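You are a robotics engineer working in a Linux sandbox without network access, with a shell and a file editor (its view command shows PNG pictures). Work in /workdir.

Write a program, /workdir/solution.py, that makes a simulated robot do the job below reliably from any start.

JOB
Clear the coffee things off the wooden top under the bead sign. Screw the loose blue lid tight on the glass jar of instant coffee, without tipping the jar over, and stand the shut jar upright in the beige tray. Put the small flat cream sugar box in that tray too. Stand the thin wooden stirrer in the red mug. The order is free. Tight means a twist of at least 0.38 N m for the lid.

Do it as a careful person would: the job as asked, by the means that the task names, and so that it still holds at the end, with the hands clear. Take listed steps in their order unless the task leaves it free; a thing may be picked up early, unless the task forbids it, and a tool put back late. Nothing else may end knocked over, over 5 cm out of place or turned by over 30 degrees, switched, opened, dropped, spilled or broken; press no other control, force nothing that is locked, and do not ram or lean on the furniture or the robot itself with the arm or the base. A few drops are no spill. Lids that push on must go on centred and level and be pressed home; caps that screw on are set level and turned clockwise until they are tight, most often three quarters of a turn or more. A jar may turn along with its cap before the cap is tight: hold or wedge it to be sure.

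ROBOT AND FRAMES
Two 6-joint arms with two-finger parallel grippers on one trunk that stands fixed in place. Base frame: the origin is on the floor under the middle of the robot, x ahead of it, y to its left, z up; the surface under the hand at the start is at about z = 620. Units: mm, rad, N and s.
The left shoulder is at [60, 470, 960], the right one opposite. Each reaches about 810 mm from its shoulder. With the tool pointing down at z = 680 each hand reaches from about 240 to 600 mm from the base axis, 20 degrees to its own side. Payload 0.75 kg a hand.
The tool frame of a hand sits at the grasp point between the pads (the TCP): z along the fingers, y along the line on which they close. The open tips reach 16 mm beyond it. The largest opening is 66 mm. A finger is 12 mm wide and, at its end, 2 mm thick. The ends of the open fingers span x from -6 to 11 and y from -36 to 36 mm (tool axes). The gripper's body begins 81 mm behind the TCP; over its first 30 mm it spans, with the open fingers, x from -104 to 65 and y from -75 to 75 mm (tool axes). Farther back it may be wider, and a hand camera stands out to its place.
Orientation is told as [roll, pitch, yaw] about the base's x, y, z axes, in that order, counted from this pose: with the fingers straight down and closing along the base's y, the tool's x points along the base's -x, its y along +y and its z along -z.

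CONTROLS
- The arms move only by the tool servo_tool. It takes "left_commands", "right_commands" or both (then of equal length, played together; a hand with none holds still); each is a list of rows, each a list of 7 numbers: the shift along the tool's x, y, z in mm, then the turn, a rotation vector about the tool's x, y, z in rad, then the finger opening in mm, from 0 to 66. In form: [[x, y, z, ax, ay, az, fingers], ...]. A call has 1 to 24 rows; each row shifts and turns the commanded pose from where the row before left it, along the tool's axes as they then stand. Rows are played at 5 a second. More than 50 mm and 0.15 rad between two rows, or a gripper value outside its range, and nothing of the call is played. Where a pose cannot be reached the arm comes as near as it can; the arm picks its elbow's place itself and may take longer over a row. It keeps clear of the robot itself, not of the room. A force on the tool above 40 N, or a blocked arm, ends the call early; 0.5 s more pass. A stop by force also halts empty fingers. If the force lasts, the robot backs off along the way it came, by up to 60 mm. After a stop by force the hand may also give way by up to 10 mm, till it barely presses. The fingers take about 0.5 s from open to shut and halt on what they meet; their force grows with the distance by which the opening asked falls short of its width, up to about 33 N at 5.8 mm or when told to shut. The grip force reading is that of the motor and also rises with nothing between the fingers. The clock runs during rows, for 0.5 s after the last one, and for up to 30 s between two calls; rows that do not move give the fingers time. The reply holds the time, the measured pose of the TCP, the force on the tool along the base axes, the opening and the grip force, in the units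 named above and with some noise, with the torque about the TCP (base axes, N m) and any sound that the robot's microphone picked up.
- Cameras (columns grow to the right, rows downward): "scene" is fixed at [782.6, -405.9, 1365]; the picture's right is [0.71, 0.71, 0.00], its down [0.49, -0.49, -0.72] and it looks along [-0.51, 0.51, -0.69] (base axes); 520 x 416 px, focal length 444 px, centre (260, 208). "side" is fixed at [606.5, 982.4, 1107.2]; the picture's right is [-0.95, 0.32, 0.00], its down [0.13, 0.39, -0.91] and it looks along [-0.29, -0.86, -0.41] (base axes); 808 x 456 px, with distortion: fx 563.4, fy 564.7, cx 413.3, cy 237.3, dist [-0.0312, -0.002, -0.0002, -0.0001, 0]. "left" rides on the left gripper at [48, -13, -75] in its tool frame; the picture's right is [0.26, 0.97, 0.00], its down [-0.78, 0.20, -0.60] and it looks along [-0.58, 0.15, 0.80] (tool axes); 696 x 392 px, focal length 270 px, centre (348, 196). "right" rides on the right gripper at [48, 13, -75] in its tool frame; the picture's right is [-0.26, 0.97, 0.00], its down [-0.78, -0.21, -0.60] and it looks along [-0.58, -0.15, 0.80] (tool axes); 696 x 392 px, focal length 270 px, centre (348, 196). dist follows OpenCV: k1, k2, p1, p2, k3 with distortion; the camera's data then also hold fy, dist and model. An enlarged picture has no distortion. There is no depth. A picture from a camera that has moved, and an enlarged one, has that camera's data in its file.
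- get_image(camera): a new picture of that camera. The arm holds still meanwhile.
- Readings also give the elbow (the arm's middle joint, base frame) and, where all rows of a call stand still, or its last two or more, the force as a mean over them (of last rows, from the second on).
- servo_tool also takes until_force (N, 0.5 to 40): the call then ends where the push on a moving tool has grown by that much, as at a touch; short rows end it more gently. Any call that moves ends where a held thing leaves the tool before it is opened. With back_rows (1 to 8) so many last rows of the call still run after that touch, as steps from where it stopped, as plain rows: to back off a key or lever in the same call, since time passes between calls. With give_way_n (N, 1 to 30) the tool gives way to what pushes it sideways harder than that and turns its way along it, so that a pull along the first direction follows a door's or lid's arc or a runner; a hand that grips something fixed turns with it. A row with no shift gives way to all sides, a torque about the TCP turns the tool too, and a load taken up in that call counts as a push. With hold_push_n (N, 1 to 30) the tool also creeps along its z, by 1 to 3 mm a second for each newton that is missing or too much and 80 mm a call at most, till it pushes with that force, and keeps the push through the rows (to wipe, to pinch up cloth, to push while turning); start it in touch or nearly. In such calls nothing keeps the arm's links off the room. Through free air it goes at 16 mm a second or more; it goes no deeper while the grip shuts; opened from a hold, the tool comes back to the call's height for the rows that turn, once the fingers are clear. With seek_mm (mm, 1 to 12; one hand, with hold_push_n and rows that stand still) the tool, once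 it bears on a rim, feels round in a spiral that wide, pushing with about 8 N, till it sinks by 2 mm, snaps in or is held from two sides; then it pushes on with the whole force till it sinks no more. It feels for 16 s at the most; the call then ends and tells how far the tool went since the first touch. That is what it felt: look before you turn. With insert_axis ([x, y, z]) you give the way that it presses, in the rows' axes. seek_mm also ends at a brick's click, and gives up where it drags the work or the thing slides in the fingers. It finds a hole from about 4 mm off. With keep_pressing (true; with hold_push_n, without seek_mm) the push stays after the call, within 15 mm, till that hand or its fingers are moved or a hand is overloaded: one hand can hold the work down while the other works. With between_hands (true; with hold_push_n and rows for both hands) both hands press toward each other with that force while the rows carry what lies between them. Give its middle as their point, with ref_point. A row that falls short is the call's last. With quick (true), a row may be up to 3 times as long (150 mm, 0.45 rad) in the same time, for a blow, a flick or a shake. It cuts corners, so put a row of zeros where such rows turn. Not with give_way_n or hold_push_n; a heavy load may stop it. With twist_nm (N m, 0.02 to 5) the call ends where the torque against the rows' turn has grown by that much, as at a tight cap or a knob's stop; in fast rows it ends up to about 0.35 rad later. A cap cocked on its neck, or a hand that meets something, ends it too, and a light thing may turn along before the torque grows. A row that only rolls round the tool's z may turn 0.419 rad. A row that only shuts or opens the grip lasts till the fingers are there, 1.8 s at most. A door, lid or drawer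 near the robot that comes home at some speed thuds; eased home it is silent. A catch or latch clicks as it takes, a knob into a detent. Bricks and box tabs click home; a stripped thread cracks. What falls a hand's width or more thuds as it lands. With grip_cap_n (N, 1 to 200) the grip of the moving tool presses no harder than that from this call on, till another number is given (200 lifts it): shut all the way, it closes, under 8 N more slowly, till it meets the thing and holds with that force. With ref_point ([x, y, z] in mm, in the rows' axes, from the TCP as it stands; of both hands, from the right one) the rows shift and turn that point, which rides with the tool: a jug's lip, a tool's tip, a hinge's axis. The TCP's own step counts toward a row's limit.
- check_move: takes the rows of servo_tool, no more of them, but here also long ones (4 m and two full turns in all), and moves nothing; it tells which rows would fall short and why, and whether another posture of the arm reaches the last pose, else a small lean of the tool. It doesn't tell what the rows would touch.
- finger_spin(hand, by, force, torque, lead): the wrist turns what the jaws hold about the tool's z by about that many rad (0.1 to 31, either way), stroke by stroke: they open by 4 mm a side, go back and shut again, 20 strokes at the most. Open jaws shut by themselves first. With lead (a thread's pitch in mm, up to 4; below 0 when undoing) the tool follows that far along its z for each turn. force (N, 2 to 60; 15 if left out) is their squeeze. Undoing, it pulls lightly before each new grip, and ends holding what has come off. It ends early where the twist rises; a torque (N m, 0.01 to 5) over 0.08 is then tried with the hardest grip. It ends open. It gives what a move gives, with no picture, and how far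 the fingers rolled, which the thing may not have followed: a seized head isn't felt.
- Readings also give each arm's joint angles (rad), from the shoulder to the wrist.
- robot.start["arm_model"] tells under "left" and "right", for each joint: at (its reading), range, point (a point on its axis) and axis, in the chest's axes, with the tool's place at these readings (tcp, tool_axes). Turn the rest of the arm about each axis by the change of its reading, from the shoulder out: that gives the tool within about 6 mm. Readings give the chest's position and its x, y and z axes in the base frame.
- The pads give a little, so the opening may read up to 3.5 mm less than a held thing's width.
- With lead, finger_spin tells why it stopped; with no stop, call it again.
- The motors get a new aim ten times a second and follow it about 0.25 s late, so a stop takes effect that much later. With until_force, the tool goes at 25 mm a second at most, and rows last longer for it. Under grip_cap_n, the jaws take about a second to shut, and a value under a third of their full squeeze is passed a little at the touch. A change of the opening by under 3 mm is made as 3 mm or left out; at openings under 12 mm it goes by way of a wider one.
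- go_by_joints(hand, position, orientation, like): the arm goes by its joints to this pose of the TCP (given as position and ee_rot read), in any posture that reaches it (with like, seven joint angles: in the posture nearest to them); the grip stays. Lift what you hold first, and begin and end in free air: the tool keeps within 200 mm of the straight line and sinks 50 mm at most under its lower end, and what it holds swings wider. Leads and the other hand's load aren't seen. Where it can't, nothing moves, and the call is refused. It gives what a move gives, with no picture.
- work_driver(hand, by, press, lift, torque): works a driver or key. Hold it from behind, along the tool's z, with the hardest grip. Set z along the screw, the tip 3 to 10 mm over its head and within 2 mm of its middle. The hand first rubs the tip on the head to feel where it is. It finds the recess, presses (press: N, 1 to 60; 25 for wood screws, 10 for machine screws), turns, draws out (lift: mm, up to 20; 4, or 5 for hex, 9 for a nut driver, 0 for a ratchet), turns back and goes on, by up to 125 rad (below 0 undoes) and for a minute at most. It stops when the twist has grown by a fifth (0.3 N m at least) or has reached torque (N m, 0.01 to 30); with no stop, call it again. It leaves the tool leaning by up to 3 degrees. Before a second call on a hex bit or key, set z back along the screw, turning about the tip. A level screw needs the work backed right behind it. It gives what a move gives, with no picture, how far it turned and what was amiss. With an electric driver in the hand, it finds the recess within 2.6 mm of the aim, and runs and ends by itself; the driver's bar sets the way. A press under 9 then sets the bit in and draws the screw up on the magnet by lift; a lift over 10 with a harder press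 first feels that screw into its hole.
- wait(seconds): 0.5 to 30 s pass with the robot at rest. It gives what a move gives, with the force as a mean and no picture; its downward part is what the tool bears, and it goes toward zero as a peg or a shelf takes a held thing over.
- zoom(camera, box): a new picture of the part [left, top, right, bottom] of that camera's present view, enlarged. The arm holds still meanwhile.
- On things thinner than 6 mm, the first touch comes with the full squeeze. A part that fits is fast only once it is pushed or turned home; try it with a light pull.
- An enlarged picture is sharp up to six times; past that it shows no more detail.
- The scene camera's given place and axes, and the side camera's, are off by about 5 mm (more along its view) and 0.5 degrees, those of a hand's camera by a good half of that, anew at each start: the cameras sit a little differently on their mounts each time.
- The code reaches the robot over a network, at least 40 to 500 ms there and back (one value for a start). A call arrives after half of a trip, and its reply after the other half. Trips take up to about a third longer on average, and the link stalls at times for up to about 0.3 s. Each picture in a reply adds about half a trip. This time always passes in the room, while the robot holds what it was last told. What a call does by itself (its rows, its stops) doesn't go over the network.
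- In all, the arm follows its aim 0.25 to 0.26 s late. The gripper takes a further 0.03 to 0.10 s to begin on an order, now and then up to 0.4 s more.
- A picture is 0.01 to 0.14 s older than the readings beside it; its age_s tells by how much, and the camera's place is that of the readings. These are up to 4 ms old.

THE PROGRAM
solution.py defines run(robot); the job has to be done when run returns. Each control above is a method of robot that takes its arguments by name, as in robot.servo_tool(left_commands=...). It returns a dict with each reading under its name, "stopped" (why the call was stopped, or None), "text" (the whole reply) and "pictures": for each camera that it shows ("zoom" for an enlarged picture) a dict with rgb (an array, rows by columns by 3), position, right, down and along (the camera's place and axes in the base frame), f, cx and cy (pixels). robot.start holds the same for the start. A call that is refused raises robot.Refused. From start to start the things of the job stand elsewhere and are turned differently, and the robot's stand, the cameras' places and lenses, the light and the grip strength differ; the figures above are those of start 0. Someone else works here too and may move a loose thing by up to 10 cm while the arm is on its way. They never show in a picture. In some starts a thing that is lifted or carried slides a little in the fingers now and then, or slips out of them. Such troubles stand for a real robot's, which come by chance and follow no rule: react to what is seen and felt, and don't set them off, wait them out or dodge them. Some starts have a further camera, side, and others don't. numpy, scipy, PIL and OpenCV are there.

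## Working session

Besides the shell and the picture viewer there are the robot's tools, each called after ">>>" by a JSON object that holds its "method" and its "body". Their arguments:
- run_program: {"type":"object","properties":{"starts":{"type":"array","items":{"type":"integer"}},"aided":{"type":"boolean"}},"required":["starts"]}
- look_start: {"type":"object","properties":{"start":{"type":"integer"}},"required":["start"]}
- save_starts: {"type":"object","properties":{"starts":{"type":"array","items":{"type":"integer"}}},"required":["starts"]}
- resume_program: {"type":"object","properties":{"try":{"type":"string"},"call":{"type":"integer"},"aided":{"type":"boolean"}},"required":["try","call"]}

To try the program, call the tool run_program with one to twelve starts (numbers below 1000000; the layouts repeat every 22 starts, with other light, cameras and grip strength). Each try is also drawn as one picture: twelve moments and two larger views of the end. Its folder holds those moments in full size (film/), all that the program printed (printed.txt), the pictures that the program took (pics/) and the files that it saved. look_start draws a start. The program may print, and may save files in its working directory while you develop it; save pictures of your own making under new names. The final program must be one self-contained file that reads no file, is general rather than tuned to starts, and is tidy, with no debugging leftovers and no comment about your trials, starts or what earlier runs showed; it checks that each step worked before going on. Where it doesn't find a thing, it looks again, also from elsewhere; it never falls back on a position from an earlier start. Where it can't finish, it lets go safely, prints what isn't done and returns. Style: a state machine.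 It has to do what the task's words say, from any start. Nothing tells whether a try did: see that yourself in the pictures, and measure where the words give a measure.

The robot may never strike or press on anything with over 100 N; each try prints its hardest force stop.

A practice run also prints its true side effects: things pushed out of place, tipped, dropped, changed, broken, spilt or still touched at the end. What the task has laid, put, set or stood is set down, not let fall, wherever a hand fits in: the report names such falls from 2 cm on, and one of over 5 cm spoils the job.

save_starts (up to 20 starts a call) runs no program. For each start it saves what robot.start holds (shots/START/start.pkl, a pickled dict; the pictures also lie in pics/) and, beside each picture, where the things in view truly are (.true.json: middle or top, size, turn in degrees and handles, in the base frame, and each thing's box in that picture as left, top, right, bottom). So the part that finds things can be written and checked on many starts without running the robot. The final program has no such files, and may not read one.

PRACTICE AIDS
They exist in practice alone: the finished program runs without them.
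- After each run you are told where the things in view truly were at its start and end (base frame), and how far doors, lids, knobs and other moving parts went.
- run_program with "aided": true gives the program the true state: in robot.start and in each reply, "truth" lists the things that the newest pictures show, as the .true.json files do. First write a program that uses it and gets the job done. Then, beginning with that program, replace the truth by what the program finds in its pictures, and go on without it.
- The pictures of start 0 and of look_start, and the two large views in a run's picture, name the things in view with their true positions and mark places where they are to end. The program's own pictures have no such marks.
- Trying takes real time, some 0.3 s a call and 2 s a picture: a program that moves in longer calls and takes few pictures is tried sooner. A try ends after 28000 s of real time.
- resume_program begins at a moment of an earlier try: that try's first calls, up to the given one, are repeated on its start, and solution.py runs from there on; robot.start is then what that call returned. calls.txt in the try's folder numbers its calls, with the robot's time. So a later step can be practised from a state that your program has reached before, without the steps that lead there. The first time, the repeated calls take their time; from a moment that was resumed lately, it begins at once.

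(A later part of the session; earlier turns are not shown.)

```bash
cd /workdir && cat src/10_base.py src/20_camera.py
```

```text
"""Clears the coffee things off the wooden top.

The robot first photographs the top with both hand cameras, calibrates its arms on these pictures and finds the
things.  A state machine then screws the lid on the jar (the left hand turns, the right one wedges the jar), stands
the jar in the tray, lays the sugar box beside it and stands the stirrer in the mug.  Units: mm, rad, N.
"""
import contextlib
import itertools
from collections import Counter
from dataclasses import dataclass, replace
from functools import cached_property

import cv2
import numpy as np
from scipy.spatial.transform import Rotation

TABLE = 620.0                       # height of the wooden top
UP = np.array([0.0, 0.0, 1.0])
OPEN = 66.0                         # widest finger opening
TIP = 16.0                          # the fingertips reach this far beyond the TCP
PAD = 10.0                          # and the middle of the pads this far


class Setback(Exception):
    """A step did not go as planned; the state machine looks again and decides anew."""


# ---------------------------------------------------------------------------------------------------- geometry

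def rot_x(a):
    c, s = np.cos(a), np.sin(a)
    return np.array([[1, 0, 0], [0, c, -s], [0, s, c]])


def rot_y(a):
    c, s = np.cos(a), np.sin(a)
    return np.array([[c, 0, s], [0, 1, 0], [-s, 0, c]])


def rot_z(a):
    c, s = np.cos(a), np.sin(a)
    return np.array([[c, -s, 0], [s, c, 0], [0, 0, 1]])


def from_rotvec(vector):
    return Rotation.from_rotvec(vector).as_matrix()


def to_rotvec(matrix):
    return Rotation.from_matrix(matrix).as_rotvec()


def wrap(angle):
    return (angle + np.pi) % (2 * np.pi) - np.pi


def unit(vectors):
    return vectors / np.linalg.norm(vectors, axis=-1, keepdims=True)


def heading(angle):
    return np.array([np.cos(angle), np.sin(angle), 0.0])


def at_height(point, z):
    return np.array([point[0], point[1], z], float)


def apart(a, b):
    """Distance between two points as seen from above."""
    return float(np.hypot(a[0] - b[0], a[1] - b[1]))


DOWN = np.diag([-1.0, 1.0, -1.0])   # tool axes with the fingers straight down


def tool_axes(roll, pitch, yaw):
    return rot_z(yaw) @ rot_y(pitch) @ rot_x(roll) @ DOWN


# -------------------------------------------------------------------------------------------------------- arms

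class Chain:
    """Kinematics of one arm, from its joint readings q.  A pose is (position, axes) of the TCP.

    The error holds the six joints' offsets from their readings, the shoulder's shift and the tilt of its stand.
    """
    UPPER, CRANK, FORE, HAND = np.hypot(60, 300), np.arctan2(60, 300), 300.0, 199.7
    FLANGE = np.array([[0.0, 0, 1], [0, 1, 0], [-1, 0, 0]])
    LOWEST = np.array([-2.9, -1.7, 0.1, -2.85, -1.7, -2.9])       # joint ranges with room for friction
    HIGHEST = np.array([2.9, 1.215, 3.0, 2.85, 2.05, 2.9])
    REACH = 563.0                                                 # of the wrist, from the shoulder

    def __init__(self, side, error=np.zeros(11)):
        self.sign = 1 if side == "right" else -1
        self.offset = error[:6]
        self.shoulder = np.array([60.0, -470.0 * self.sign, 960.0]) + error[6:9]
        self.stand = from_rotvec([*error[9:], 0])

    def links(self, q):
        """The pose at q, and a point on the axis and the axis of each joint."""
        q = q + self.offset
        waist = self.stand @ rot_z(self.sign * q[0])
        upper = waist @ rot_y(q[1])
        fore = upper @ rot_y(q[2] - np.pi / 2)
        bent = fore @ rot_x(self.sign * q[3])
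        hand = bent @ rot_y(q[4]) @ rot_x(self.sign * q[5])
        elbow = self.shoulder + upper @ [60, 0, 300]
        wrist = elbow + fore[:, 0] * self.FORE
        points = np.array([self.shoulder, self.shoulder, elbow, wrist, wrist, wrist])
        axes = np.array([self.sign * waist[:, 2], upper[:, 1], fore[:, 1], self.sign * fore[:, 0], bent[:, 1],
                         self.sign * hand[:, 0]])
        return (wrist + hand[:, 0] * self.HAND, hand @ self.FLANGE), points, axes

    def forward(self, q):
        return self.links(q)[0]

    def inverse(self, pose, near=np.zeros(6)):
        """The joint readings for a pose, with the forearm's roll as close as can be to that in near."""
        position, axes = self.stand.T @ (pose[0] - self.shoulder), self.stand.T @ pose[1]
        wrist = position - self.HAND * axes[:, 2]
        azimuth, out = np.arctan2(wrist[1], wrist[0]), np.hypot(wrist[0], wrist[1])
        cos = min(1.0, (wrist @ wrist - self.UPPER ** 2 - self.FORE ** 2) / (2 * self.UPPER * self.FORE))
        bend = np.arccos(cos)
        rise = np.arctan2(out, wrist[2]) - np.arctan2(self.FORE * np.sin(bend), self.UPPER + self.FORE * cos)
        m = (rot_z(azimuth) @ rot_y(rise + bend - np.pi / 2)).T @ axes @ self.FLANGE.T
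        roll = self.sign * np.arctan2(m[1, 0], -m[2, 0])
        if abs(wrap(roll + np.pi) - near[3]) < abs(roll - near[3]):
            roll = wrap(roll + np.pi)
        m = rot_x(self.sign * roll).T @ m
        return np.array([self.sign * azimuth, rise - self.CRANK, bend + self.CRANK, roll,
                         np.arctan2(-m[2, 0], m[0, 0]), self.sign * np.arctan2(-m[1, 2], m[1, 1])]) - self.offset

    def stretch(self, pose):
        return np.linalg.norm(pose[0] - self.HAND * pose[1][:, 2] - self.shoulder)

    def allows(self, pose, q, spare):
        """Whether the arm reaches a pose with so many mm to spare, its joints in range and its wrist bent."""
        in_range = np.minimum(q - self.LOWEST, self.HIGHEST - q).min() > spare / 500
        return self.stretch(pose) + spare <= self.REACH and in_range and abs(q[4]) > 0.15

    def strain(self, stance):
        """How unwelcome a stance is: the hand should lean little, but a stretched arm moves badly."""
        return abs(stance[3]) + max(0.0, self.stretch(self.pose_of(stance)) - 500) / 60

    def azimuth(self, point):
        return np.arctan2(point[1] - self.shoulder[1], point[0] - self.shoulder[0])

    def pose_of(self, stance):
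        """The pose for a stance [x, y, z, lean, swing], in which the fingers close along a level line.

        x, y and z give the middle of the pads; lean tips the fingers forward from straight down, and swing turns
        that forward direction away from the line that leads out from the shoulder.
        """
        axes = rot_z(self.azimuth(stance) + stance[4]) @ rot_y(-stance[3]) @ DOWN
        return stance[:3] - PAD * axes[:, 2], axes

    def forward_of(self, stance):
        return heading(self.azimuth(stance) + stance[4])


def between(stances, step):
    """Stances along the straight legs through the given ones, so many mm apart."""
    yield stances[0]
    for start, end in itertools.pairwise(stances):
        count = int(max(np.linalg.norm((end - start)[:3]) / step, np.linalg.norm((end - start)[3:]) / 0.13)) + 1
        yield from np.linspace(start, end, count + 1)[1:]


def raised(stance, height):
    return stance + [0, 0, height, 0, 0]


def shifted(stance, shift):
    return stance + [*shift, 0, 0]


class Link:
    """The robot with its newest readings and both arms."""

    def __init__(self, robot):
        self.robot, self.reply = robot, robot.start
        self.left, self.right = Arm(self, "left"), Arm(self, "right")
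        self.arms = (self.left, self.right)

    def call(self, tool, **arguments):
        """Runs a tool that gives readings and tells why it was stopped, if it was."""
        try:
            self.reply = getattr(self.robot, tool)(**arguments)
        except self.robot.Refused as refusal:
            raise Setback(f"{tool} was refused: {refusal}") from refusal
        if self.reply["stopped"]:
            for arm in self.arms:
                arm.command, arm.lead, arm.load = arm.read_pose(), np.zeros(6), 0.0
        return self.reply["stopped"]


class Arm:
    """One arm, driven to true poses in spite of its faulty readings, soft joints and friction."""
    STIFFNESS = np.array([43, 265, 227, 10.4, 37, 10.4])          # N m / rad

    def __init__(self, link, side):
        self.link, self.side = link, side
        self.stated = Chain(side)           # the arm as its servo and its readings take it to be
        self.chain = Chain(side)            # the arm as it is
        self.command = self.read_pose()     # the pose that the servo aims at, in its own terms
        self.lead = np.zeros(6)             # how far that aim runs ahead of the joints to overcome friction
        self.bias = np.zeros((2, 6))        # learnt part of the joints' lag, when rising and when falling
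        self.load = 0.0                     # downward force to exert; below zero, a weight to bear
        self.opening = OPEN
        self.eye = Eye(self, link.robot.start["pictures"][side])

    def reading(self, name):
        return np.array(self.link.reply[f"{self.side}_{name}"], float)

    def read_pose(self):
        return self.reading("position"), tool_axes(*self.reading("ee_rot"))

    def joints(self, pose=None):
        """Joint readings, sharpened by the pose reading where the wrist is not stretched."""
        coarse = np.delete(self.reading("joint angles"), 2)
        fine = self.stated.inverse(pose or self.read_pose(), coarse)
        return fine if abs(coarse[4]) > 0.2 else coarse

    def pose(self):
        return self.chain.forward(self.joints())

    def stance(self):
        position, axes = self.pose()
        pads, forward = position + PAD * axes[:, 2], np.cross(axes[:, 1], UP)
        swing = wrap(np.arctan2(forward[1], forward[0]) - self.chain.azimuth(pads))
        return np.array([*pads, np.arctan2(axes[:, 2] @ forward, -axes[2, 2]), swing])

    def width(self):
        return float(self.reading("grip_width"))

    def lag(self, q):
        """By how much the joints come to rest beyond their aim, after rising and after falling."""
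        points = self.chain.links(q)[1]
        out = apart(points[3], points[0]) - 330
        return self.bias + [[-0.0025, 0.002 + 2e-5 * out, -0.003, -0.002, -0.004, -0.003],
                            [0.0025, 0.033 + 5e-5 * out, 0.011, 0.002, 0.005, 0.003]]

    def aim(self, q):
        """The pose to command so that the joints rest at q and the tool exerts its load."""
        (position, _), points, axes = self.chain.links(q)
        torques = np.cross(axes, position - points) @ UP * -self.load / 1000
        return self.stated.forward(q + self.lead + torques / self.STIFFNESS)

    def play(self, aims, rest=0, **options):
        """Commands these poses one after the other, then rests for so many rows; tells why it was stopped."""
        rows = []
        for position, axes in aims:
            shift, turn = position - self.command[0], to_rotvec(self.command[1].T @ axes)
            count = int(max(np.linalg.norm(shift) / 49, np.linalg.norm(turn) / 0.148)) + 1
            for i in range(count):
                frame = self.command[1] @ from_rotvec(turn * i / count)
                rows.append([*(frame.T @ shift / count).tolist(), *(turn / count).tolist(), self.opening])
            self.command = position, axes
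        rows += [[0, 0, 0, 0, 0, 0, self.opening]] * rest
        for first in range(0, len(rows), 24):
            stopped = self.link.call("servo_tool", **{f"{self.side}_commands": rows[first:first + 24]}, **options)
            if stopped:
                return stopped
        return None

    def follow(self, poses, rest=0, free=True):
        """Goes through true poses.  In free air it also learns from where the joints end."""
        passed, aims, trend = self.joints(), [], np.zeros(6)
        for pose in poses:
            q = self.chain.inverse(pose, passed)
            moves = np.abs(q - passed) > 0.0007
            trend = np.where(moves, np.sign(q - passed), trend)
            rising, falling = self.lag(q)
            self.lead = np.where(moves, np.where(trend > 0, -rising, -falling), self.lead)
            passed = np.where(moves, q, passed)
            aims.append(self.aim(q))
        stopped = self.play(aims, rest)
        if stopped:
            raise Setback(f"the {self.side} arm was stopped: {stopped}")
        if free:
            miss = np.clip(self.joints() - q, -0.006, 0.006)
            self.bias = np.clip(self.bias + 0.5 * miss * [trend > 0, trend < 0], -0.008, 0.008)

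    def line(self, pose, step=35.0, **options):
        """Goes straight to a pose, by so many mm a row."""
        position, axes = self.pose()
        shift, turn = pose[0] - position, to_rotvec(axes.T @ pose[1])
        count = int(max(np.linalg.norm(shift) / step, np.linalg.norm(turn) / 0.11)) + 1
        self.follow([(position + shift * t, axes @ from_rotvec(turn * t)) for t in np.arange(1, count + 1) / count],
                    **options)

    def move(self, *stances, step=35.0, **options):
        """Goes through stances, by so many mm a row."""
        path = list(between([self.stance(), *stances], step))[1:]
        self.follow([self.chain.pose_of(stance) for stance in path], **options)

    def settle(self, pose, tolerance=1.0, tries=5):
        """Corrects the last millimetres till the TCP rests at the pose."""
        for _ in range(tries):
            if np.abs(self.pose()[0] - pose[0]).max() < tolerance:
                break
            self.follow([pose], rest=1)

    def press(self, poses, load, **options):
        """Goes through true poses while bearing on something with a load; tells why it was stopped."""
        q, aims = self.joints(), []
        for pose, self.load in zip(poses, np.broadcast_to(load, len(poses))):
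            q = self.chain.inverse(pose, q)
            aims.append(self.aim(q))
        return self.play(aims, **options)

    def jump(self, pose):
        """Goes by the joints to a pose, through free air, in stages that keep the tool from dipping."""
        start, end = self.joints(), self.chain.inverse(pose)
        lowest = min(self.pose()[0][2], pose[0][2])
        for q in np.linspace(start, end, int(np.abs(end - start)[:5].max() / 0.8) + 2)[1:]:
            passing = self.chain.forward(q)[0]
            q[1] -= max(lowest - passing[2], 0) / apart(passing, self.chain.shoulder)
            position, axes = self.stated.forward(q)
            try:
                stopped = self.link.call("go_by_joints", hand=self.side, position=position.tolist(),
                                         orientation=Rotation.from_matrix(axes @ DOWN).as_euler("xyz").tolist(),
                                         like=np.insert(q, 2, 0).tolist())
            except Setback:
                self.follow([self.chain.forward(step) for step in np.linspace(self.joints(), q, 13)[1:]], rest=1)
                continue
            if stopped:
                raise Setback(f"the {self.side} arm was stopped: {stopped}")
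            self.command, self.lead = (position, axes), q - self.joints()

    def go(self, stance):
        self.jump(self.chain.pose_of(stance))

    def grip(self, opening, force=200):
        """Moves the fingers, which press no harder than force, and gives their width."""
        self.opening = float(opening)
        self.play([], rest=3, grip_cap_n=force)
        return self.width()

    def shoot(self):
        return Shot(self.eye, self.link.robot.get_image(camera=self.side)["pictures"][self.side])

# ----------------------------------------------------------------------------------------------------- cameras

def camera_axes(picture):
    u, _, v = np.linalg.svd(np.array([picture["right"], picture["down"], picture["along"]]).T)
    return u @ v


class Eye:
    """A hand camera: its stated mount on the tool, the mount's error, and how it renders the scene."""

    def __init__(self, arm, picture):
        self.arm = arm
        self.place = np.array([48.0, 13.0 * arm.chain.sign, -75.0])
        self.axes = arm.read_pose()[1].T @ camera_axes(picture)
        self.error = np.zeros(6)            # shift and turn of the true mount, in the tool's axes
        self.clear = None                   # pixels that the open fingers do not cover
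        self.wood = None                    # colour of the wooden top

    def pose(self, q, chain, error):
        position, axes = chain.forward(q)
        return position + axes @ (self.place + error[:3]), axes @ from_rotvec(error[3:]) @ self.axes


class Shot:
    """A picture of a hand camera with the joint readings at which it was taken."""

    def __init__(self, eye, picture):
        self.eye, self.rgb, self.focal = eye, picture["rgb"], picture["f"]
        self.centre = np.array([picture["cx"], picture["cy"]]) - 0.5
        axes = camera_axes(picture) @ eye.axes.T
        self.joints = eye.arm.joints((picture["position"] - axes @ eye.place, axes))

    def camera(self):
        return self.eye.pose(self.joints, self.eye.arm.chain, self.eye.error)

    def rays(self, pixels):
        """Directions of pixels in the camera's axes."""
        return unit(np.c_[(pixels - self.centre) / self.focal, np.ones(len(pixels))])

    def project(self, points):
        position, axes = self.camera()
        local = (points - position) @ axes
        return self.centre + self.focal * local[..., :2] / np.maximum(local[..., 2:], 1e-3)

    def sample(self, image, pixels):
        """An image's values at a table of pixels, and which of these pixels are in sight."""
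        pixels = pixels.clip(-1e4, 1e4).astype(np.float32)
        return (cv2.remap(image, pixels, None, cv2.INTER_LINEAR),
                cv2.remap(self.eye.clear, pixels, None, cv2.INTER_NEAREST) > 0)

    @cached_property
    def tints(self):
        """How much lighter, redder and yellower than the wood each pixel is, as logarithms."""
        ratio = (cv2.GaussianBlur(self.rgb.astype(np.float32), (0, 0), 0.9) + 4) / (self.eye.wood + 4)
        red, green, blue = np.log(ratio, dtype=np.float32).transpose(2, 0, 1)
        return (red + green + blue) / 3, red - green, green - blue


def learn_look(eye, shots):
    """Learns which pixels the fingers, dark in nearly all shots, leave clear, and the colour of the wood."""
    light = np.percentile([cv2.GaussianBlur(shot.rgb.max(2), (0, 0), 1.5) for shot in shots], 70, axis=0)
    bright = cv2.threshold(light.astype(np.uint8), 0, 1, cv2.THRESH_OTSU)[1]
    eye.clear = cv2.erode(bright, np.ones((9, 9), np.uint8))
    x, y = np.mgrid[300:680:4, -300:200:4]
    samples = [shot.sample(shot.rgb, shot.project(np.dstack([x, y, np.full(x.shape, TABLE)]))) for shot in shots]
    eye.wood = np.median(np.vstack([colours[seen] for colours, seen in samples]), axis=0)


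class Calibration:
    """Finds the errors of both arms and of their cameras' mounts from features that the shots share.

    Matching rays have to meet, and most meet on the wooden top or on the floor.
    """
    SPREAD = np.tile([0.02, 0.008, 0.008, 0.04, 0.04, 0.04, 3, 3, 3, 0.007, 0.007, 3, 3, 3, 0.005, 0.005, 0.005], 2)

    def __init__(self, arms, shots):
        self.arms, self.shots = arms, shots
        self.features = [self.detect(shot) for shot in shots]
        self.unknowns = np.zeros(len(self.SPREAD))
        self.pairs = None                   # for each match: its two shots, its two rays and its likely height

    @staticmethod
    def detect(shot):
        """Rays and looks of the strongest features on the wood and of those elsewhere, under their likely heights."""
        sift = cv2.SIFT_create(contrastThreshold=0.003, enable_precise_upscale=True)
        points, looks = sift.detectAndCompute(cv2.cvtColor(shot.rgb, cv2.COLOR_RGB2GRAY), shot.eye.clear)
        pixels, looks = np.array([point.pt for point in points]), np.sqrt(looks / looks.sum(1, keepdims=True))
        wood = is_wood(*(cv2.GaussianBlur(tint, (0, 0), 1.8) for tint in shot.tints)) > 0.3
        wood = cv2.erode(wood.astype(np.uint8), np.ones((9, 9), np.uint8))
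        order = np.argsort([-point.response for point in points])
        on_wood = wood[pixels[order, 1].astype(int), pixels[order, 0].astype(int)] > 0
        groups = {TABLE: order[on_wood][:1000], 0.0: order[~on_wood][:1000]}
        return {level: (shot.rays(pixels[group]), looks[group]) for level, group in groups.items() if len(group) > 1}

    def models(self, unknowns):
        return {arm: (Chain(arm.side, part[:11]), part[11:]) for arm, part in zip(self.arms, np.split(unknowns, 2))}

    def cameras(self, unknowns):
        models = self.models(unknowns)
        poses = [shot.eye.pose(shot.joints, *models[shot.eye.arm]) for shot in self.shots]
        return np.array([pose[0] for pose in poses]), np.array([pose[1] for pose in poses])

    def match(self, gate, ratio):
        """Pairs of features that look alike and whose rays pass within the angle gate of each other."""
        places, axes = self.cameras(self.unknowns)
        pairs = []
        for (i, j), level in itertools.product(itertools.combinations(range(len(self.shots)), 2), (TABLE, 0.0)):
            if level not in self.features[i] or level not in self.features[j]:
                continue
            (rays_i, looks_i), (rays_j, looks_j) = self.features[i][level], self.features[j][level]
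            a, b, base = rays_i @ axes[i].T, rays_j @ axes[j].T, unit(places[j] - places[i])
            likeness = looks_i @ looks_j.T
            likeness *= np.abs(unit(np.cross(base, a)).astype(np.float32) @ b.T.astype(np.float32)) < gate
            likeness *= (a @ base)[:, None] > b @ base - gate
            own, best = np.arange(len(a)), likeness.argmax(1)
            first, mutual = likeness[own, best], likeness.argmax(0)[best] == own
            likeness[own, best] = 0
            good = mutual & (first > 0.9) & (1 - first < ratio ** 2 * (1 - likeness.max(1)))
            pairs.append(np.c_[np.tile([i, j], (good.sum(), 1)), rays_i[good], rays_j[best[good]],
                               np.full(good.sum(), level)])
        self.pairs = np.vstack(pairs)

    def misses(self, unknowns):
        """For each pair, in pixels: how far its rays miss each other, and how far they miss its likely height."""
        places, axes = self.cameras(unknowns)
        (i, j), level = self.pairs[:, :2].astype(int).T, self.pairs[:, 8]
        a = np.einsum("nij,nj->ni", axes[i], self.pairs[:, 2:5])
        b = np.einsum("nij,nj->ni", axes[j], self.pairs[:, 5:8])
        across_a, across_b = np.cross(places[j] - places[i], a), np.cross(places[j] - places[i], b)
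        gap = (across_a * b).sum(1) / np.sqrt((across_a ** 2 + across_b ** 2).sum(1))
        spot = sum(places[k] + ray * ((level - places[k, 2]) / np.minimum(ray[:, 2], -0.05))[:, None]
                   for k, ray in ((i, a), (j, b))) / 2
        parallax = np.arccos((unit(spot - places[i]) * unit(spot - places[j])).sum(1).clip(-1, 1))
        depth = (parallax - np.arccos((a * b).sum(1).clip(-1, 1))) / np.sqrt(2)
        return np.array([gap, depth]) * self.shots[0].focal

    def improve(self, scale, with_levels):
        """One robust Gauss-Newton step, in which misses beyond scale count less and less."""
        misses = self.misses(self.unknowns)
        weights = np.cumprod(1 / (1 + (misses / scale) ** 2), axis=0) * [[1], [with_levels]] / max(0.5, scale / 2)
        slopes = np.array([((self.misses(self.unknowns + nudge) - misses) * weights).ravel() / 1e-3
                           for nudge in np.diag(self.SPREAD * 1e-3)])
        pull = slopes @ (misses * weights).ravel() + self.unknowns / self.SPREAD
        self.unknowns = self.unknowns - self.SPREAD * np.linalg.solve(slopes @ slopes.T + np.eye(len(pull)), pull)
        return (np.abs(misses[0]) < 0.7).mean()

    def apply(self):
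        """Calibrates the arms and gives the share of the pairs that bear the result out."""
        self.match(0.25, 0.75)
        for scale in (20, 15, 10, 7, 5, 4, 3, 2, 2, 1.5, 1, 1):
            self.improve(scale, False)
        self.match(0.012, 0.8)
        for scale in (4, 3, 2, 1.5, 1, 1, 0.7, 0.7, 0.5, 0.5, 0.5, 0.5):
            share = self.improve(scale, True)
        for arm, model in self.models(self.unknowns).items():
            arm.chain, arm.eye.error = model
        return share


# Views for the survey, as x, y outward, z, roll, pitch and yaw of the right hand; the left hand's are mirrored.
VIEWS = [(340, 260, 980, 0, 0.25, 0), (300, 170, 1000, 0.15, 0.2, 0.45), (450, 200, 960, 0, 0.1, -0.1),
         (400, 170, 910, -0.2, 0.35, -0.7), (330, 340, 900, 0.25, 0.1, -0.5), (470, 330, 1010, 0.35, 0.3, 0.5),
         (360, 250, 900, -0.15, -0.15, 1.1), (300, 330, 1000, 0.1, -0.2, 0.3)]


def view_pose(arm, view):
    x, y, z, roll, pitch, yaw = view
    sign = arm.chain.sign
    return np.array([x, 40.0 - sign * y, z]), tool_axes(sign * roll, pitch, sign * yaw)
```

```bash
cd /workdir && cat src/30_things.py
```

```text
# ------------------------------------------------------------------------------------------------------ things

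def ramp(value, zero, one):
    return np.clip((value - zero) / (one - zero), 0, 1)


# Each of these rates pixels from 0 to 1 by their tints against the wood.

def is_wood(light, red, yellow):
    return ramp(np.hypot(red, yellow), 0.09, 0.04) * ramp(yellow - red, 0.09, 0.05) * ramp(light, -0.6, -0.4)


def is_blue(light, red, yellow):
    return ramp(yellow, -0.15, -0.4) * ramp(light - (red + 2 * yellow) / 3, -0.9, -0.55)


def is_red(light, red, yellow):
    return ramp(red, 0.05, 0.35)


def is_mug(light, red, yellow):
    grey = ramp(red, -0.04, -0.09) * ramp(yellow, -0.03, -0.08) * ramp(yellow, -0.35, -0.25) * ramp(light, -0.8, -0.5)
    return np.maximum(is_red(light, red, yellow), 0.6 * grey)


def is_jar(light, red, yellow):
    """Dark coffee or blue label."""
    return np.maximum(ramp(light, -0.2, -0.55) * ramp(red, 0.25, 0.1), is_blue(light, red, yellow))


def is_cream(light, red, yellow):
    return ramp(red, -0.03, -0.09) * ramp(yellow, -0.01, -0.05) * ramp(yellow, -0.25, -0.15) * ramp(light, -0.7, -0.4)


def is_beige(light, red, yellow):
    return ramp(yellow - red, 0.04, 0.09) * ramp(light, -0.8, -0.5)


def is_straw(light, red, yellow):
    """Yellower than what lies around it."""
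    streak = (128 + 500 * np.minimum(1.5 * yellow, yellow - red)).clip(0, 255).astype(np.uint8)
    return ramp(streak.astype(np.float32) - cv2.medianBlur(streak, 71), 10, 35) * ramp(light, -1.1, -0.8)


def unshaded(rate, dim):
    """A rating that leaves out what is as dim as that, as a thing is only in the shadow of a hand."""
    return lambda light, red, yellow: rate(light, red, yellow) * ramp(light, dim, dim + 0.2)


def greyness(light, red, yellow):
    """An open scale, on which the rim of the glass stands out against both wood and coffee."""
    return -light - 4 * red - 1.5 * yellow


@dataclass(frozen=True)
class Look:
    """How a thing shows in a picture."""
    body: object                        # rates the pixels that may belong to it
    edge: object                        # rates the pixels along its outline
    depth: float                        # that outline reaches so far down from its top
    inset: float = 0.0                  # and lies so far inside its footprint
    line: float = 0.0                   # width of the outline where it is a line, as that of glass is


@dataclass(frozen=True)
class Grip:
    """How a thing is held: the pads' height above its foot, the range of widths that they read, and so on."""
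    height: float
    widths: tuple
    force: float = 200.0
    weight: float = 0.0
    opening: float = OPEN


@dataclass(frozen=True)
class Thing:
    """A prism over a rectangle with rounded corners: half its straight sides, and the corners' radius."""
    name: str
    half: tuple
    radius: float
    height: float
    look: Look = None
    grip: Grip = None
    x: float = 0.0
    y: float = 0.0
    foot: float = TABLE
    yaw: float = 0.0
    tilt: float = 0.0                   # by how much it has fallen over, in the direction of yaw

    @property
    def base(self):
        return np.array([self.x, self.y, self.foot])

    @property
    def top(self):
        return self.base + self.height * self.axes[:, 2]

    @property
    def axes(self):
        return rot_z(self.yaw) @ rot_y(self.tilt)

    @property
    def is_round(self):
        return not any(self.half) and not self.tilt

    @property
    def size(self):
        """Radius of the circle round its footprint."""
        return np.hypot(*self.half) + self.radius

    def at(self, point, **changes):
        return replace(self, x=float(point[0]), y=float(point[1]), **changes)

    def moved(self, by):
        """The thing after a shift and a turn about the upright, given as four numbers."""
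        return self.at(self.base + by[:3], foot=self.foot + by[2], yaw=self.yaw + by[3])

    def outside(self, points):
        """How far points lie outside its footprint; below zero inside."""
        beyond = np.abs((points[..., :2] - self.base[:2]) @ rot_z(self.yaw)[:2, :2]) - self.half
        return np.linalg.norm(np.maximum(beyond, 0), axis=-1) + np.minimum(beyond.max(-1), 0) - self.radius

    def beside(self, points):
        """How far points lie beside it.  Of the tray, only the wall counts."""
        out = self.outside(points)
        return np.maximum(out, -out - TRAY_WALL if self.name == TRAY.name else 0)

    def ring(self, level, inset=0.0):
        """Points round its corners, so far above its foot."""
        angles = (np.arange(48) + 0.5) * np.pi / 24
        normals = np.c_[np.cos(angles), np.sin(angles)]
        flat = np.sign(normals) * self.half + normals * (self.radius - inset)
        return np.c_[flat, np.full(48, level)] @ self.axes.T + self.base


LID = Thing("lid", (0, 0), 32.5, 26.0, Look(is_blue, is_blue, 26, 1.0), Grip(14.5, (61, 65.3)))
JAR = Thing("jar", (0, 0), 40.0, 163.0, Look(is_jar, greyness, 0, 11.8, 2.0), Grip(152, (55, 64), weight=4.5))
SHUT_JAR = Thing("jar", (0, 0), 40.0, 167.0, Look(is_jar, is_blue, 24, 8.5), Grip(156, (61, 65.3), weight=4.5))
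UPTURNED_LID = replace(LID, name="upturned lid", grip=Grip(18, (61, 67), force=7))
LID_ON_EDGE = replace(UPTURNED_LID, name="lid on its edge", tilt=np.pi / 2)
FALLEN_JAR = replace(LID, name="jar", tilt=np.pi / 2, grip=Grip(0, (61, 65.3), force=14, weight=4.5))     # by its lid
FALLEN_BODY = Thing("jar's body", (44, 0), 40.0, 70.0, Look(is_jar, is_jar, 60, 5.0))
MUG = Thing("mug", (0, 0), 39.0, 95.0, Look(is_mug, is_red, 95))
HANDLE = Thing("handle", (14, 0), 7.0, 85.0)
BOX = Thing("sugar box", (29, 19), 1.0, 12.0, Look(unshaded(is_cream, -0.2), is_cream, 0, 0.8),
            Grip(9.5, (34, 63), force=7))
STIRRER = Thing("stirrer", (64, 4), 1.0, 4.0, Look(unshaded(is_straw, -0.4), is_straw, 4),
                Grip(6.5, (1.5, 12), force=15, opening=36))
TRAY = Thing("tray", (126, 96), 4.0, 40.0, Look(is_beige, is_beige, 40))
TRAY_WALL, TRAY_FLOOR, MUG_FLOOR = 8.0, TABLE + 4, TABLE + 6

HOLLOW = 0.22                       # the lid's mouth is lit more unevenly than this, its top less so

CELL = 3.0
SHIFTS = np.eye(4)[:3]              # the ways of a thing that moves without turning
GRID = np.mgrid[150:790:CELL, -560:700:CELL].transpose(1, 2, 0)


def plan_view(shots, rate, level):
    """The mean rating that the shots give each cell of the grid at that height; near shots count more."""
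    total, count = np.zeros(GRID.shape[:2], np.float32), np.full(GRID.shape[:2], 1e-6, np.float32)
    points = np.dstack([GRID, np.full(GRID.shape[:2], level)])
    for shot in shots:
        rating, seen = shot.sample(rate(*shot.tints), shot.project(points))
        weight = seen * np.minimum(1, 400 / np.linalg.norm(points - shot.camera()[0], axis=-1)) ** 3
        total += rating * weight
        count += weight
    return total / count


def average(view, mask):
    """The mean of a plan view over a mask, for each place of the mask."""
    return cv2.filter2D(view, -1, (mask / mask.sum()).astype(np.float32), borderType=cv2.BORDER_CONSTANT).clip(0)


def find_top(shots):
    """The cells of the grid that lie on the wooden top, in front of the drawers."""
    wood = cv2.erode((plan_view(shots, is_wood, TABLE) > 0.35).astype(np.uint8), np.ones((5, 5), np.uint8))
    _, parts, sizes, _ = cv2.connectedComponentsWithStats(wood)
    biggest = (parts == 1 + sizes[1:, cv2.CC_STAT_AREA].argmax()).astype(np.uint8)
    corners = cv2.boxPoints(cv2.minAreaRect(cv2.findNonZero(biggest)))
    return (cv2.fillConvexPoly(biggest, corners.round().astype(np.int32), 1) > 0) & (GRID[..., 0] < 750)


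def spot(thing, shots, free, tray=None):
    """The likeliest of the free cells for a thing and its score: filled with its colour, with bare ground round it."""
    def ground_view(is_ground):
        return plan_view(shots, lambda *tints: (0.25 + 0.75 * is_ground(*tints)) * (1 - thing.look.body(*tints)), TABLE)

    levels = np.linspace(0, min(thing.height, 110), 3) if thing.height > 20 else [thing.height / 2]
    bodies = [plan_view(shots, thing.look.body, TABLE + level) for level in levels]
    ground = ground_view(is_wood)
    if tray:
        ground = np.where(tray.outside(GRID) < 0, ground_view(is_beige), ground)
    reach = (thing.size + 24) // CELL * CELL
    cells = np.mgrid[-reach:reach + 1:CELL, -reach:reach + 1:CELL].transpose(1, 2, 0)
    best = 0.0, thing
    for yaw in [0.0] if thing.is_round else np.arange(0, np.pi, np.pi / 40):
        outside = thing.at((0, 0), yaw=yaw).outside(cells)
        around = (outside > 4) & (outside < 20)
        one_side = cells @ heading(yaw + np.pi / 2)[:2] > 0
        sides = [around & one_side, around & ~one_side] if thing.height < 20 else [around]
        bare = np.min([average(ground, side) for side in sides], axis=0)
        filled = np.min([average(body * free, outside < 0) for body in bodies], axis=0)
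        score = filled * bare ** (0.5 if thing.size < 60 else 0.15)
        cell = np.unravel_index(score.argmax(), score.shape)
        if score[cell] > best[0]:
            foot = TRAY_FLOOR if tray and tray.outside(GRID[cell]) < 0 else TABLE
            best = float(score[cell]), thing.at(GRID[cell], yaw=yaw, foot=foot)
    return best


def outline(thing, shot):
    """Points of a thing on its outline in a shot, and the outline's outward normals there."""
    corners = np.vstack([thing.ring(thing.height - down, thing.look.inset) for down in (0, thing.look.depth)])
    hull = corners[cv2.convexHull(shot.project(corners).astype(np.float32), returnPoints=False)[:, 0]]
    hull = np.vstack([hull, hull[:1]])
    sides = np.diff(shot.project(hull), axis=0)
    run = np.r_[0, np.linalg.norm(sides, axis=1).cumsum()]
    marks = (np.arange(120) + 0.5) / 120 * run[-1]
    normals = unit(sides[np.searchsorted(run, marks) - 1] @ [[0, -1], [1, 0]])
    return np.array([np.interp(marks, run, coordinate) for coordinate in hull.T]).T, normals


def refine(thing, shots, span=8.0, ways=None):
    """Moves a thing till its outline lies on the edges in the shots; tells what share of it does.

    The ways are the shifts and turns that it may make, each of about 1 mm; if not given, those on the table.
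    """
    if ways is None:
        ways = SHIFTS[:2] if thing.is_round else np.vstack([SHIFTS[:2], [0, 0, 0, 1 / thing.size]])
    images = [thing.look.edge(*shot.tints) for shot in shots]
    reach = 10 if len(ways) < 3 else 6
    step = span / reach
    while step > 0.1:
        trials = np.array(list(itertools.product(np.arange(-reach, reach + 1) * step, repeat=len(ways)))) @ ways
        contrasts, in_sight = [], []
        for shot, image in zip(shots, images):
            points, normals = outline(thing, shot)
            moves = trials[:, None, :3] + trials[:, None, 3:] * np.cross(UP, points - thing.base)
            pixels = shot.project(points + moves)
            scale = shot.focal / np.linalg.norm(thing.top - shot.camera()[0])
            across = normals * max(1.5, max(step, thing.look.line) * scale)
            (inner, on, outer), seen = zip(*(shot.sample(image, pixels + side * across) for side in (-1, 0, 1)))
            contrasts.append((on - np.maximum(inner, outer)).clip(-0.1, 0.4) if thing.look.line else inner - outer)
            in_sight.append(np.all(seen, axis=0))
        contrast, in_sight = np.hstack(contrasts), np.hstack(in_sight)
        best = (contrast * in_sight).sum(1).argmax()
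        thing, step, reach = thing.moved(trials[best]), step / 3, 3
    return float((contrast[best, in_sight[best]] > 0.12).sum() / max(in_sight[best].sum(), 60)), thing


def in_space(thing, shot):
    """Ways for refine in which a thing also nears or leaves the camera."""
    sight = thing.top - shot.camera()[0]
    return np.c_[[[1, 0, 0], [0, 1, 0], sight / abs(sight[2])], np.zeros(3)]


def shares(rate, shots, points):
    """For each shot that shows most of the points, their mean rating."""
    samples = (shot.sample(rate(*shot.tints), shot.project(points)[None]) for shot in shots)
    return [float(rating[seen].mean()) for rating, seen in samples if seen.mean() > 0.5]


def core(thing, levels, inset):
    """Points that fill a thing at these heights above its foot, up to so far from its side."""
    cells = thing.base + np.mgrid[-160:161:4, -160:161:4, 0:1].reshape(3, -1).T
    return np.vstack([cells[thing.outside(cells) < -inset] + UP * level for level in levels])


def has_gone(thing, shots):
    """Whether bare wood shows where a thing stood."""
    points = core(thing, np.array([0.2, 0.8]) * min(thing.height, 95), 9)
    return max(shares(is_wood, shots, points), default=0) > 0.25


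def locate(thing, shots, free, tray=None):
    """The thing where the shots show it, on the wood or in the tray, or None.  Its cells are no longer free."""
    score, thing = spot(thing, shots, free, tray)
    span = max(8.0, 0.6 * thing.height, thing.size / 4)
    quality, thing = (1.0, thing) if thing.look.line else refine(thing, shots, span)
    print(f"   {thing.name} {thing.foot:.0f} score {score:.2f} quality {quality:.2f} {thing.base.round(1)}")  # DEV
    if score < 0.25 or quality < 0.5:
        return None
    free &= thing.beside(GRID) > 6
    return thing


def find_handle(mug, shots):
    """The handle, where the shots show the most red beside the mug."""
    yaws = np.arange(36) * np.pi / 18
    offsets = list(itertools.product((56, 64, 72), range(20, 80, 6)))
    points = np.array([[mug.base + out * heading(yaw) + UP * level for out, level in offsets] for yaw in yaws])
    redness = np.zeros(len(yaws))
    for shot in shots:
        red = is_red(*shot.tints)
        cv2.fillConvexPoly(red, shot.project(outline(replace(mug, radius=43), shot)[0]).round().astype(np.int32), 0)
        rating, seen = shot.sample(red, shot.project(points))
        redness += (rating * seen).mean(1)
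    return HANDLE.at(mug.base + 57 * heading(yaws[redness.argmax()]), yaw=yaws[redness.argmax()])


def hollowness(lid, shots):
    """How unevenly lit the lid's top is in the shots that face it: much if it is in truth the mouth."""
    face = np.vstack([lid.ring(lid.height, inset) for inset in range(5, 30, 4)])
    spreads = []
    for shot in shots:
        light, seen = shot.sample(shot.tints[0], shot.project(face)[None])
        blue = seen & (shot.sample(shot.tints[2], shot.project(face)[None])[0] < -0.3)
        if blue.mean() > 0.85 and unit(shot.camera()[0] - lid.top) @ lid.axes[:, 2] > 0.25:
            spreads.append(np.ptp(np.percentile(light[blue], (8, 80))))
    print("   hollow", np.round(spreads, 2))  # DEV
    return np.median(spreads) if spreads else HOLLOW


def find_lid(shots, free, tray):
    """The loose lid, which after a fall may lie upturned or stand on its edge."""
    score, flat = spot(LID, shots, free, tray)
    fits = [refine(flat, shots, 16)]
    for yaw in np.arange(6) * np.pi / 6 if fits[0][0] < 0.8 else ():
        on_edge = LID_ON_EDGE.at(flat.base - 13 * heading(yaw), foot=flat.foot + LID.radius, yaw=yaw)
        fits.append(refine(refine(on_edge, shots, 30)[1], shots))
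    quality, lid = max(fits, key=lambda fit: fit[0])
    print(f"   lid score {score:.2f} quality", np.round([fit[0] for fit in fits], 2), lid.base.round(1), lid.tilt, lid.yaw)  # DEV
    if score < 0.2 or quality < 0.5:
        return None
    free &= lid.beside(GRID) > 6
    if lid.tilt:
        return min(lid, lid.at(lid.top, yaw=lid.yaw + np.pi), key=lambda way: hollowness(way, shots))
    return UPTURNED_LID.at(lid.base, foot=lid.foot) if hollowness(lid, shots) > HOLLOW else lid


def find_lid_on(jar, shots):
    """The lid if it lies or sits on the jar, else None."""
    quality, lid = refine(LID.at(jar.base, foot=jar.top[2] - 11), shots, 16, SHIFTS)
    print(f"   lid on jar quality {quality:.2f} {lid.base.round(1)}")  # DEV
    return lid if quality > 0.45 else None


def find_fallen(shots, free, tray):
    """The shut jar if it lies on its side, as its lid and its body."""
    body = refine(spot(FALLEN_BODY, shots, free, tray)[1], shots, 15)[1]
    ends = (FALLEN_JAR.at(body.base + 58 * heading(yaw), foot=TABLE + 52, yaw=yaw)
            for yaw in (body.yaw, body.yaw + np.pi))
    _, lid = max((refine(end, shots, 33, SHIFTS) for end in ends), key=lambda fit: fit[0])
    quality, lid = refine(lid, shots)
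    print(f"   fallen quality {quality:.2f} {lid.base.round(1)} {np.degrees(lid.yaw):.0f} body {body.base.round(1)}")  # DEV
    free &= body.beside(GRID) > 6
    return (lid, body) if quality > 0.45 else (None, None)


def by_its_rim(jar, shots):
    """The open jar, placed more exactly by its rim if that shows."""
    quality, seen = refine(jar, shots, 12)
    return seen if quality > 0.13 else jar


def holds_stirrer(mug, shots):
    """Whether the stirrer shows as a yellow streak in the grey inside of the mug."""
    mouth = core(mug, [mug.height], 9)
    samples = [shot.sample(shot.tints[2], shot.project(mouth)[None]) for shot in shots]
    streaks = [np.percentile(yellow[seen], 97) - np.median(yellow[seen])
               for yellow, seen in samples if seen.mean() > 0.7]
    print("   in mug", np.round(streaks, 2))  # DEV
    return np.median(streaks or [0]) > 0.075
```

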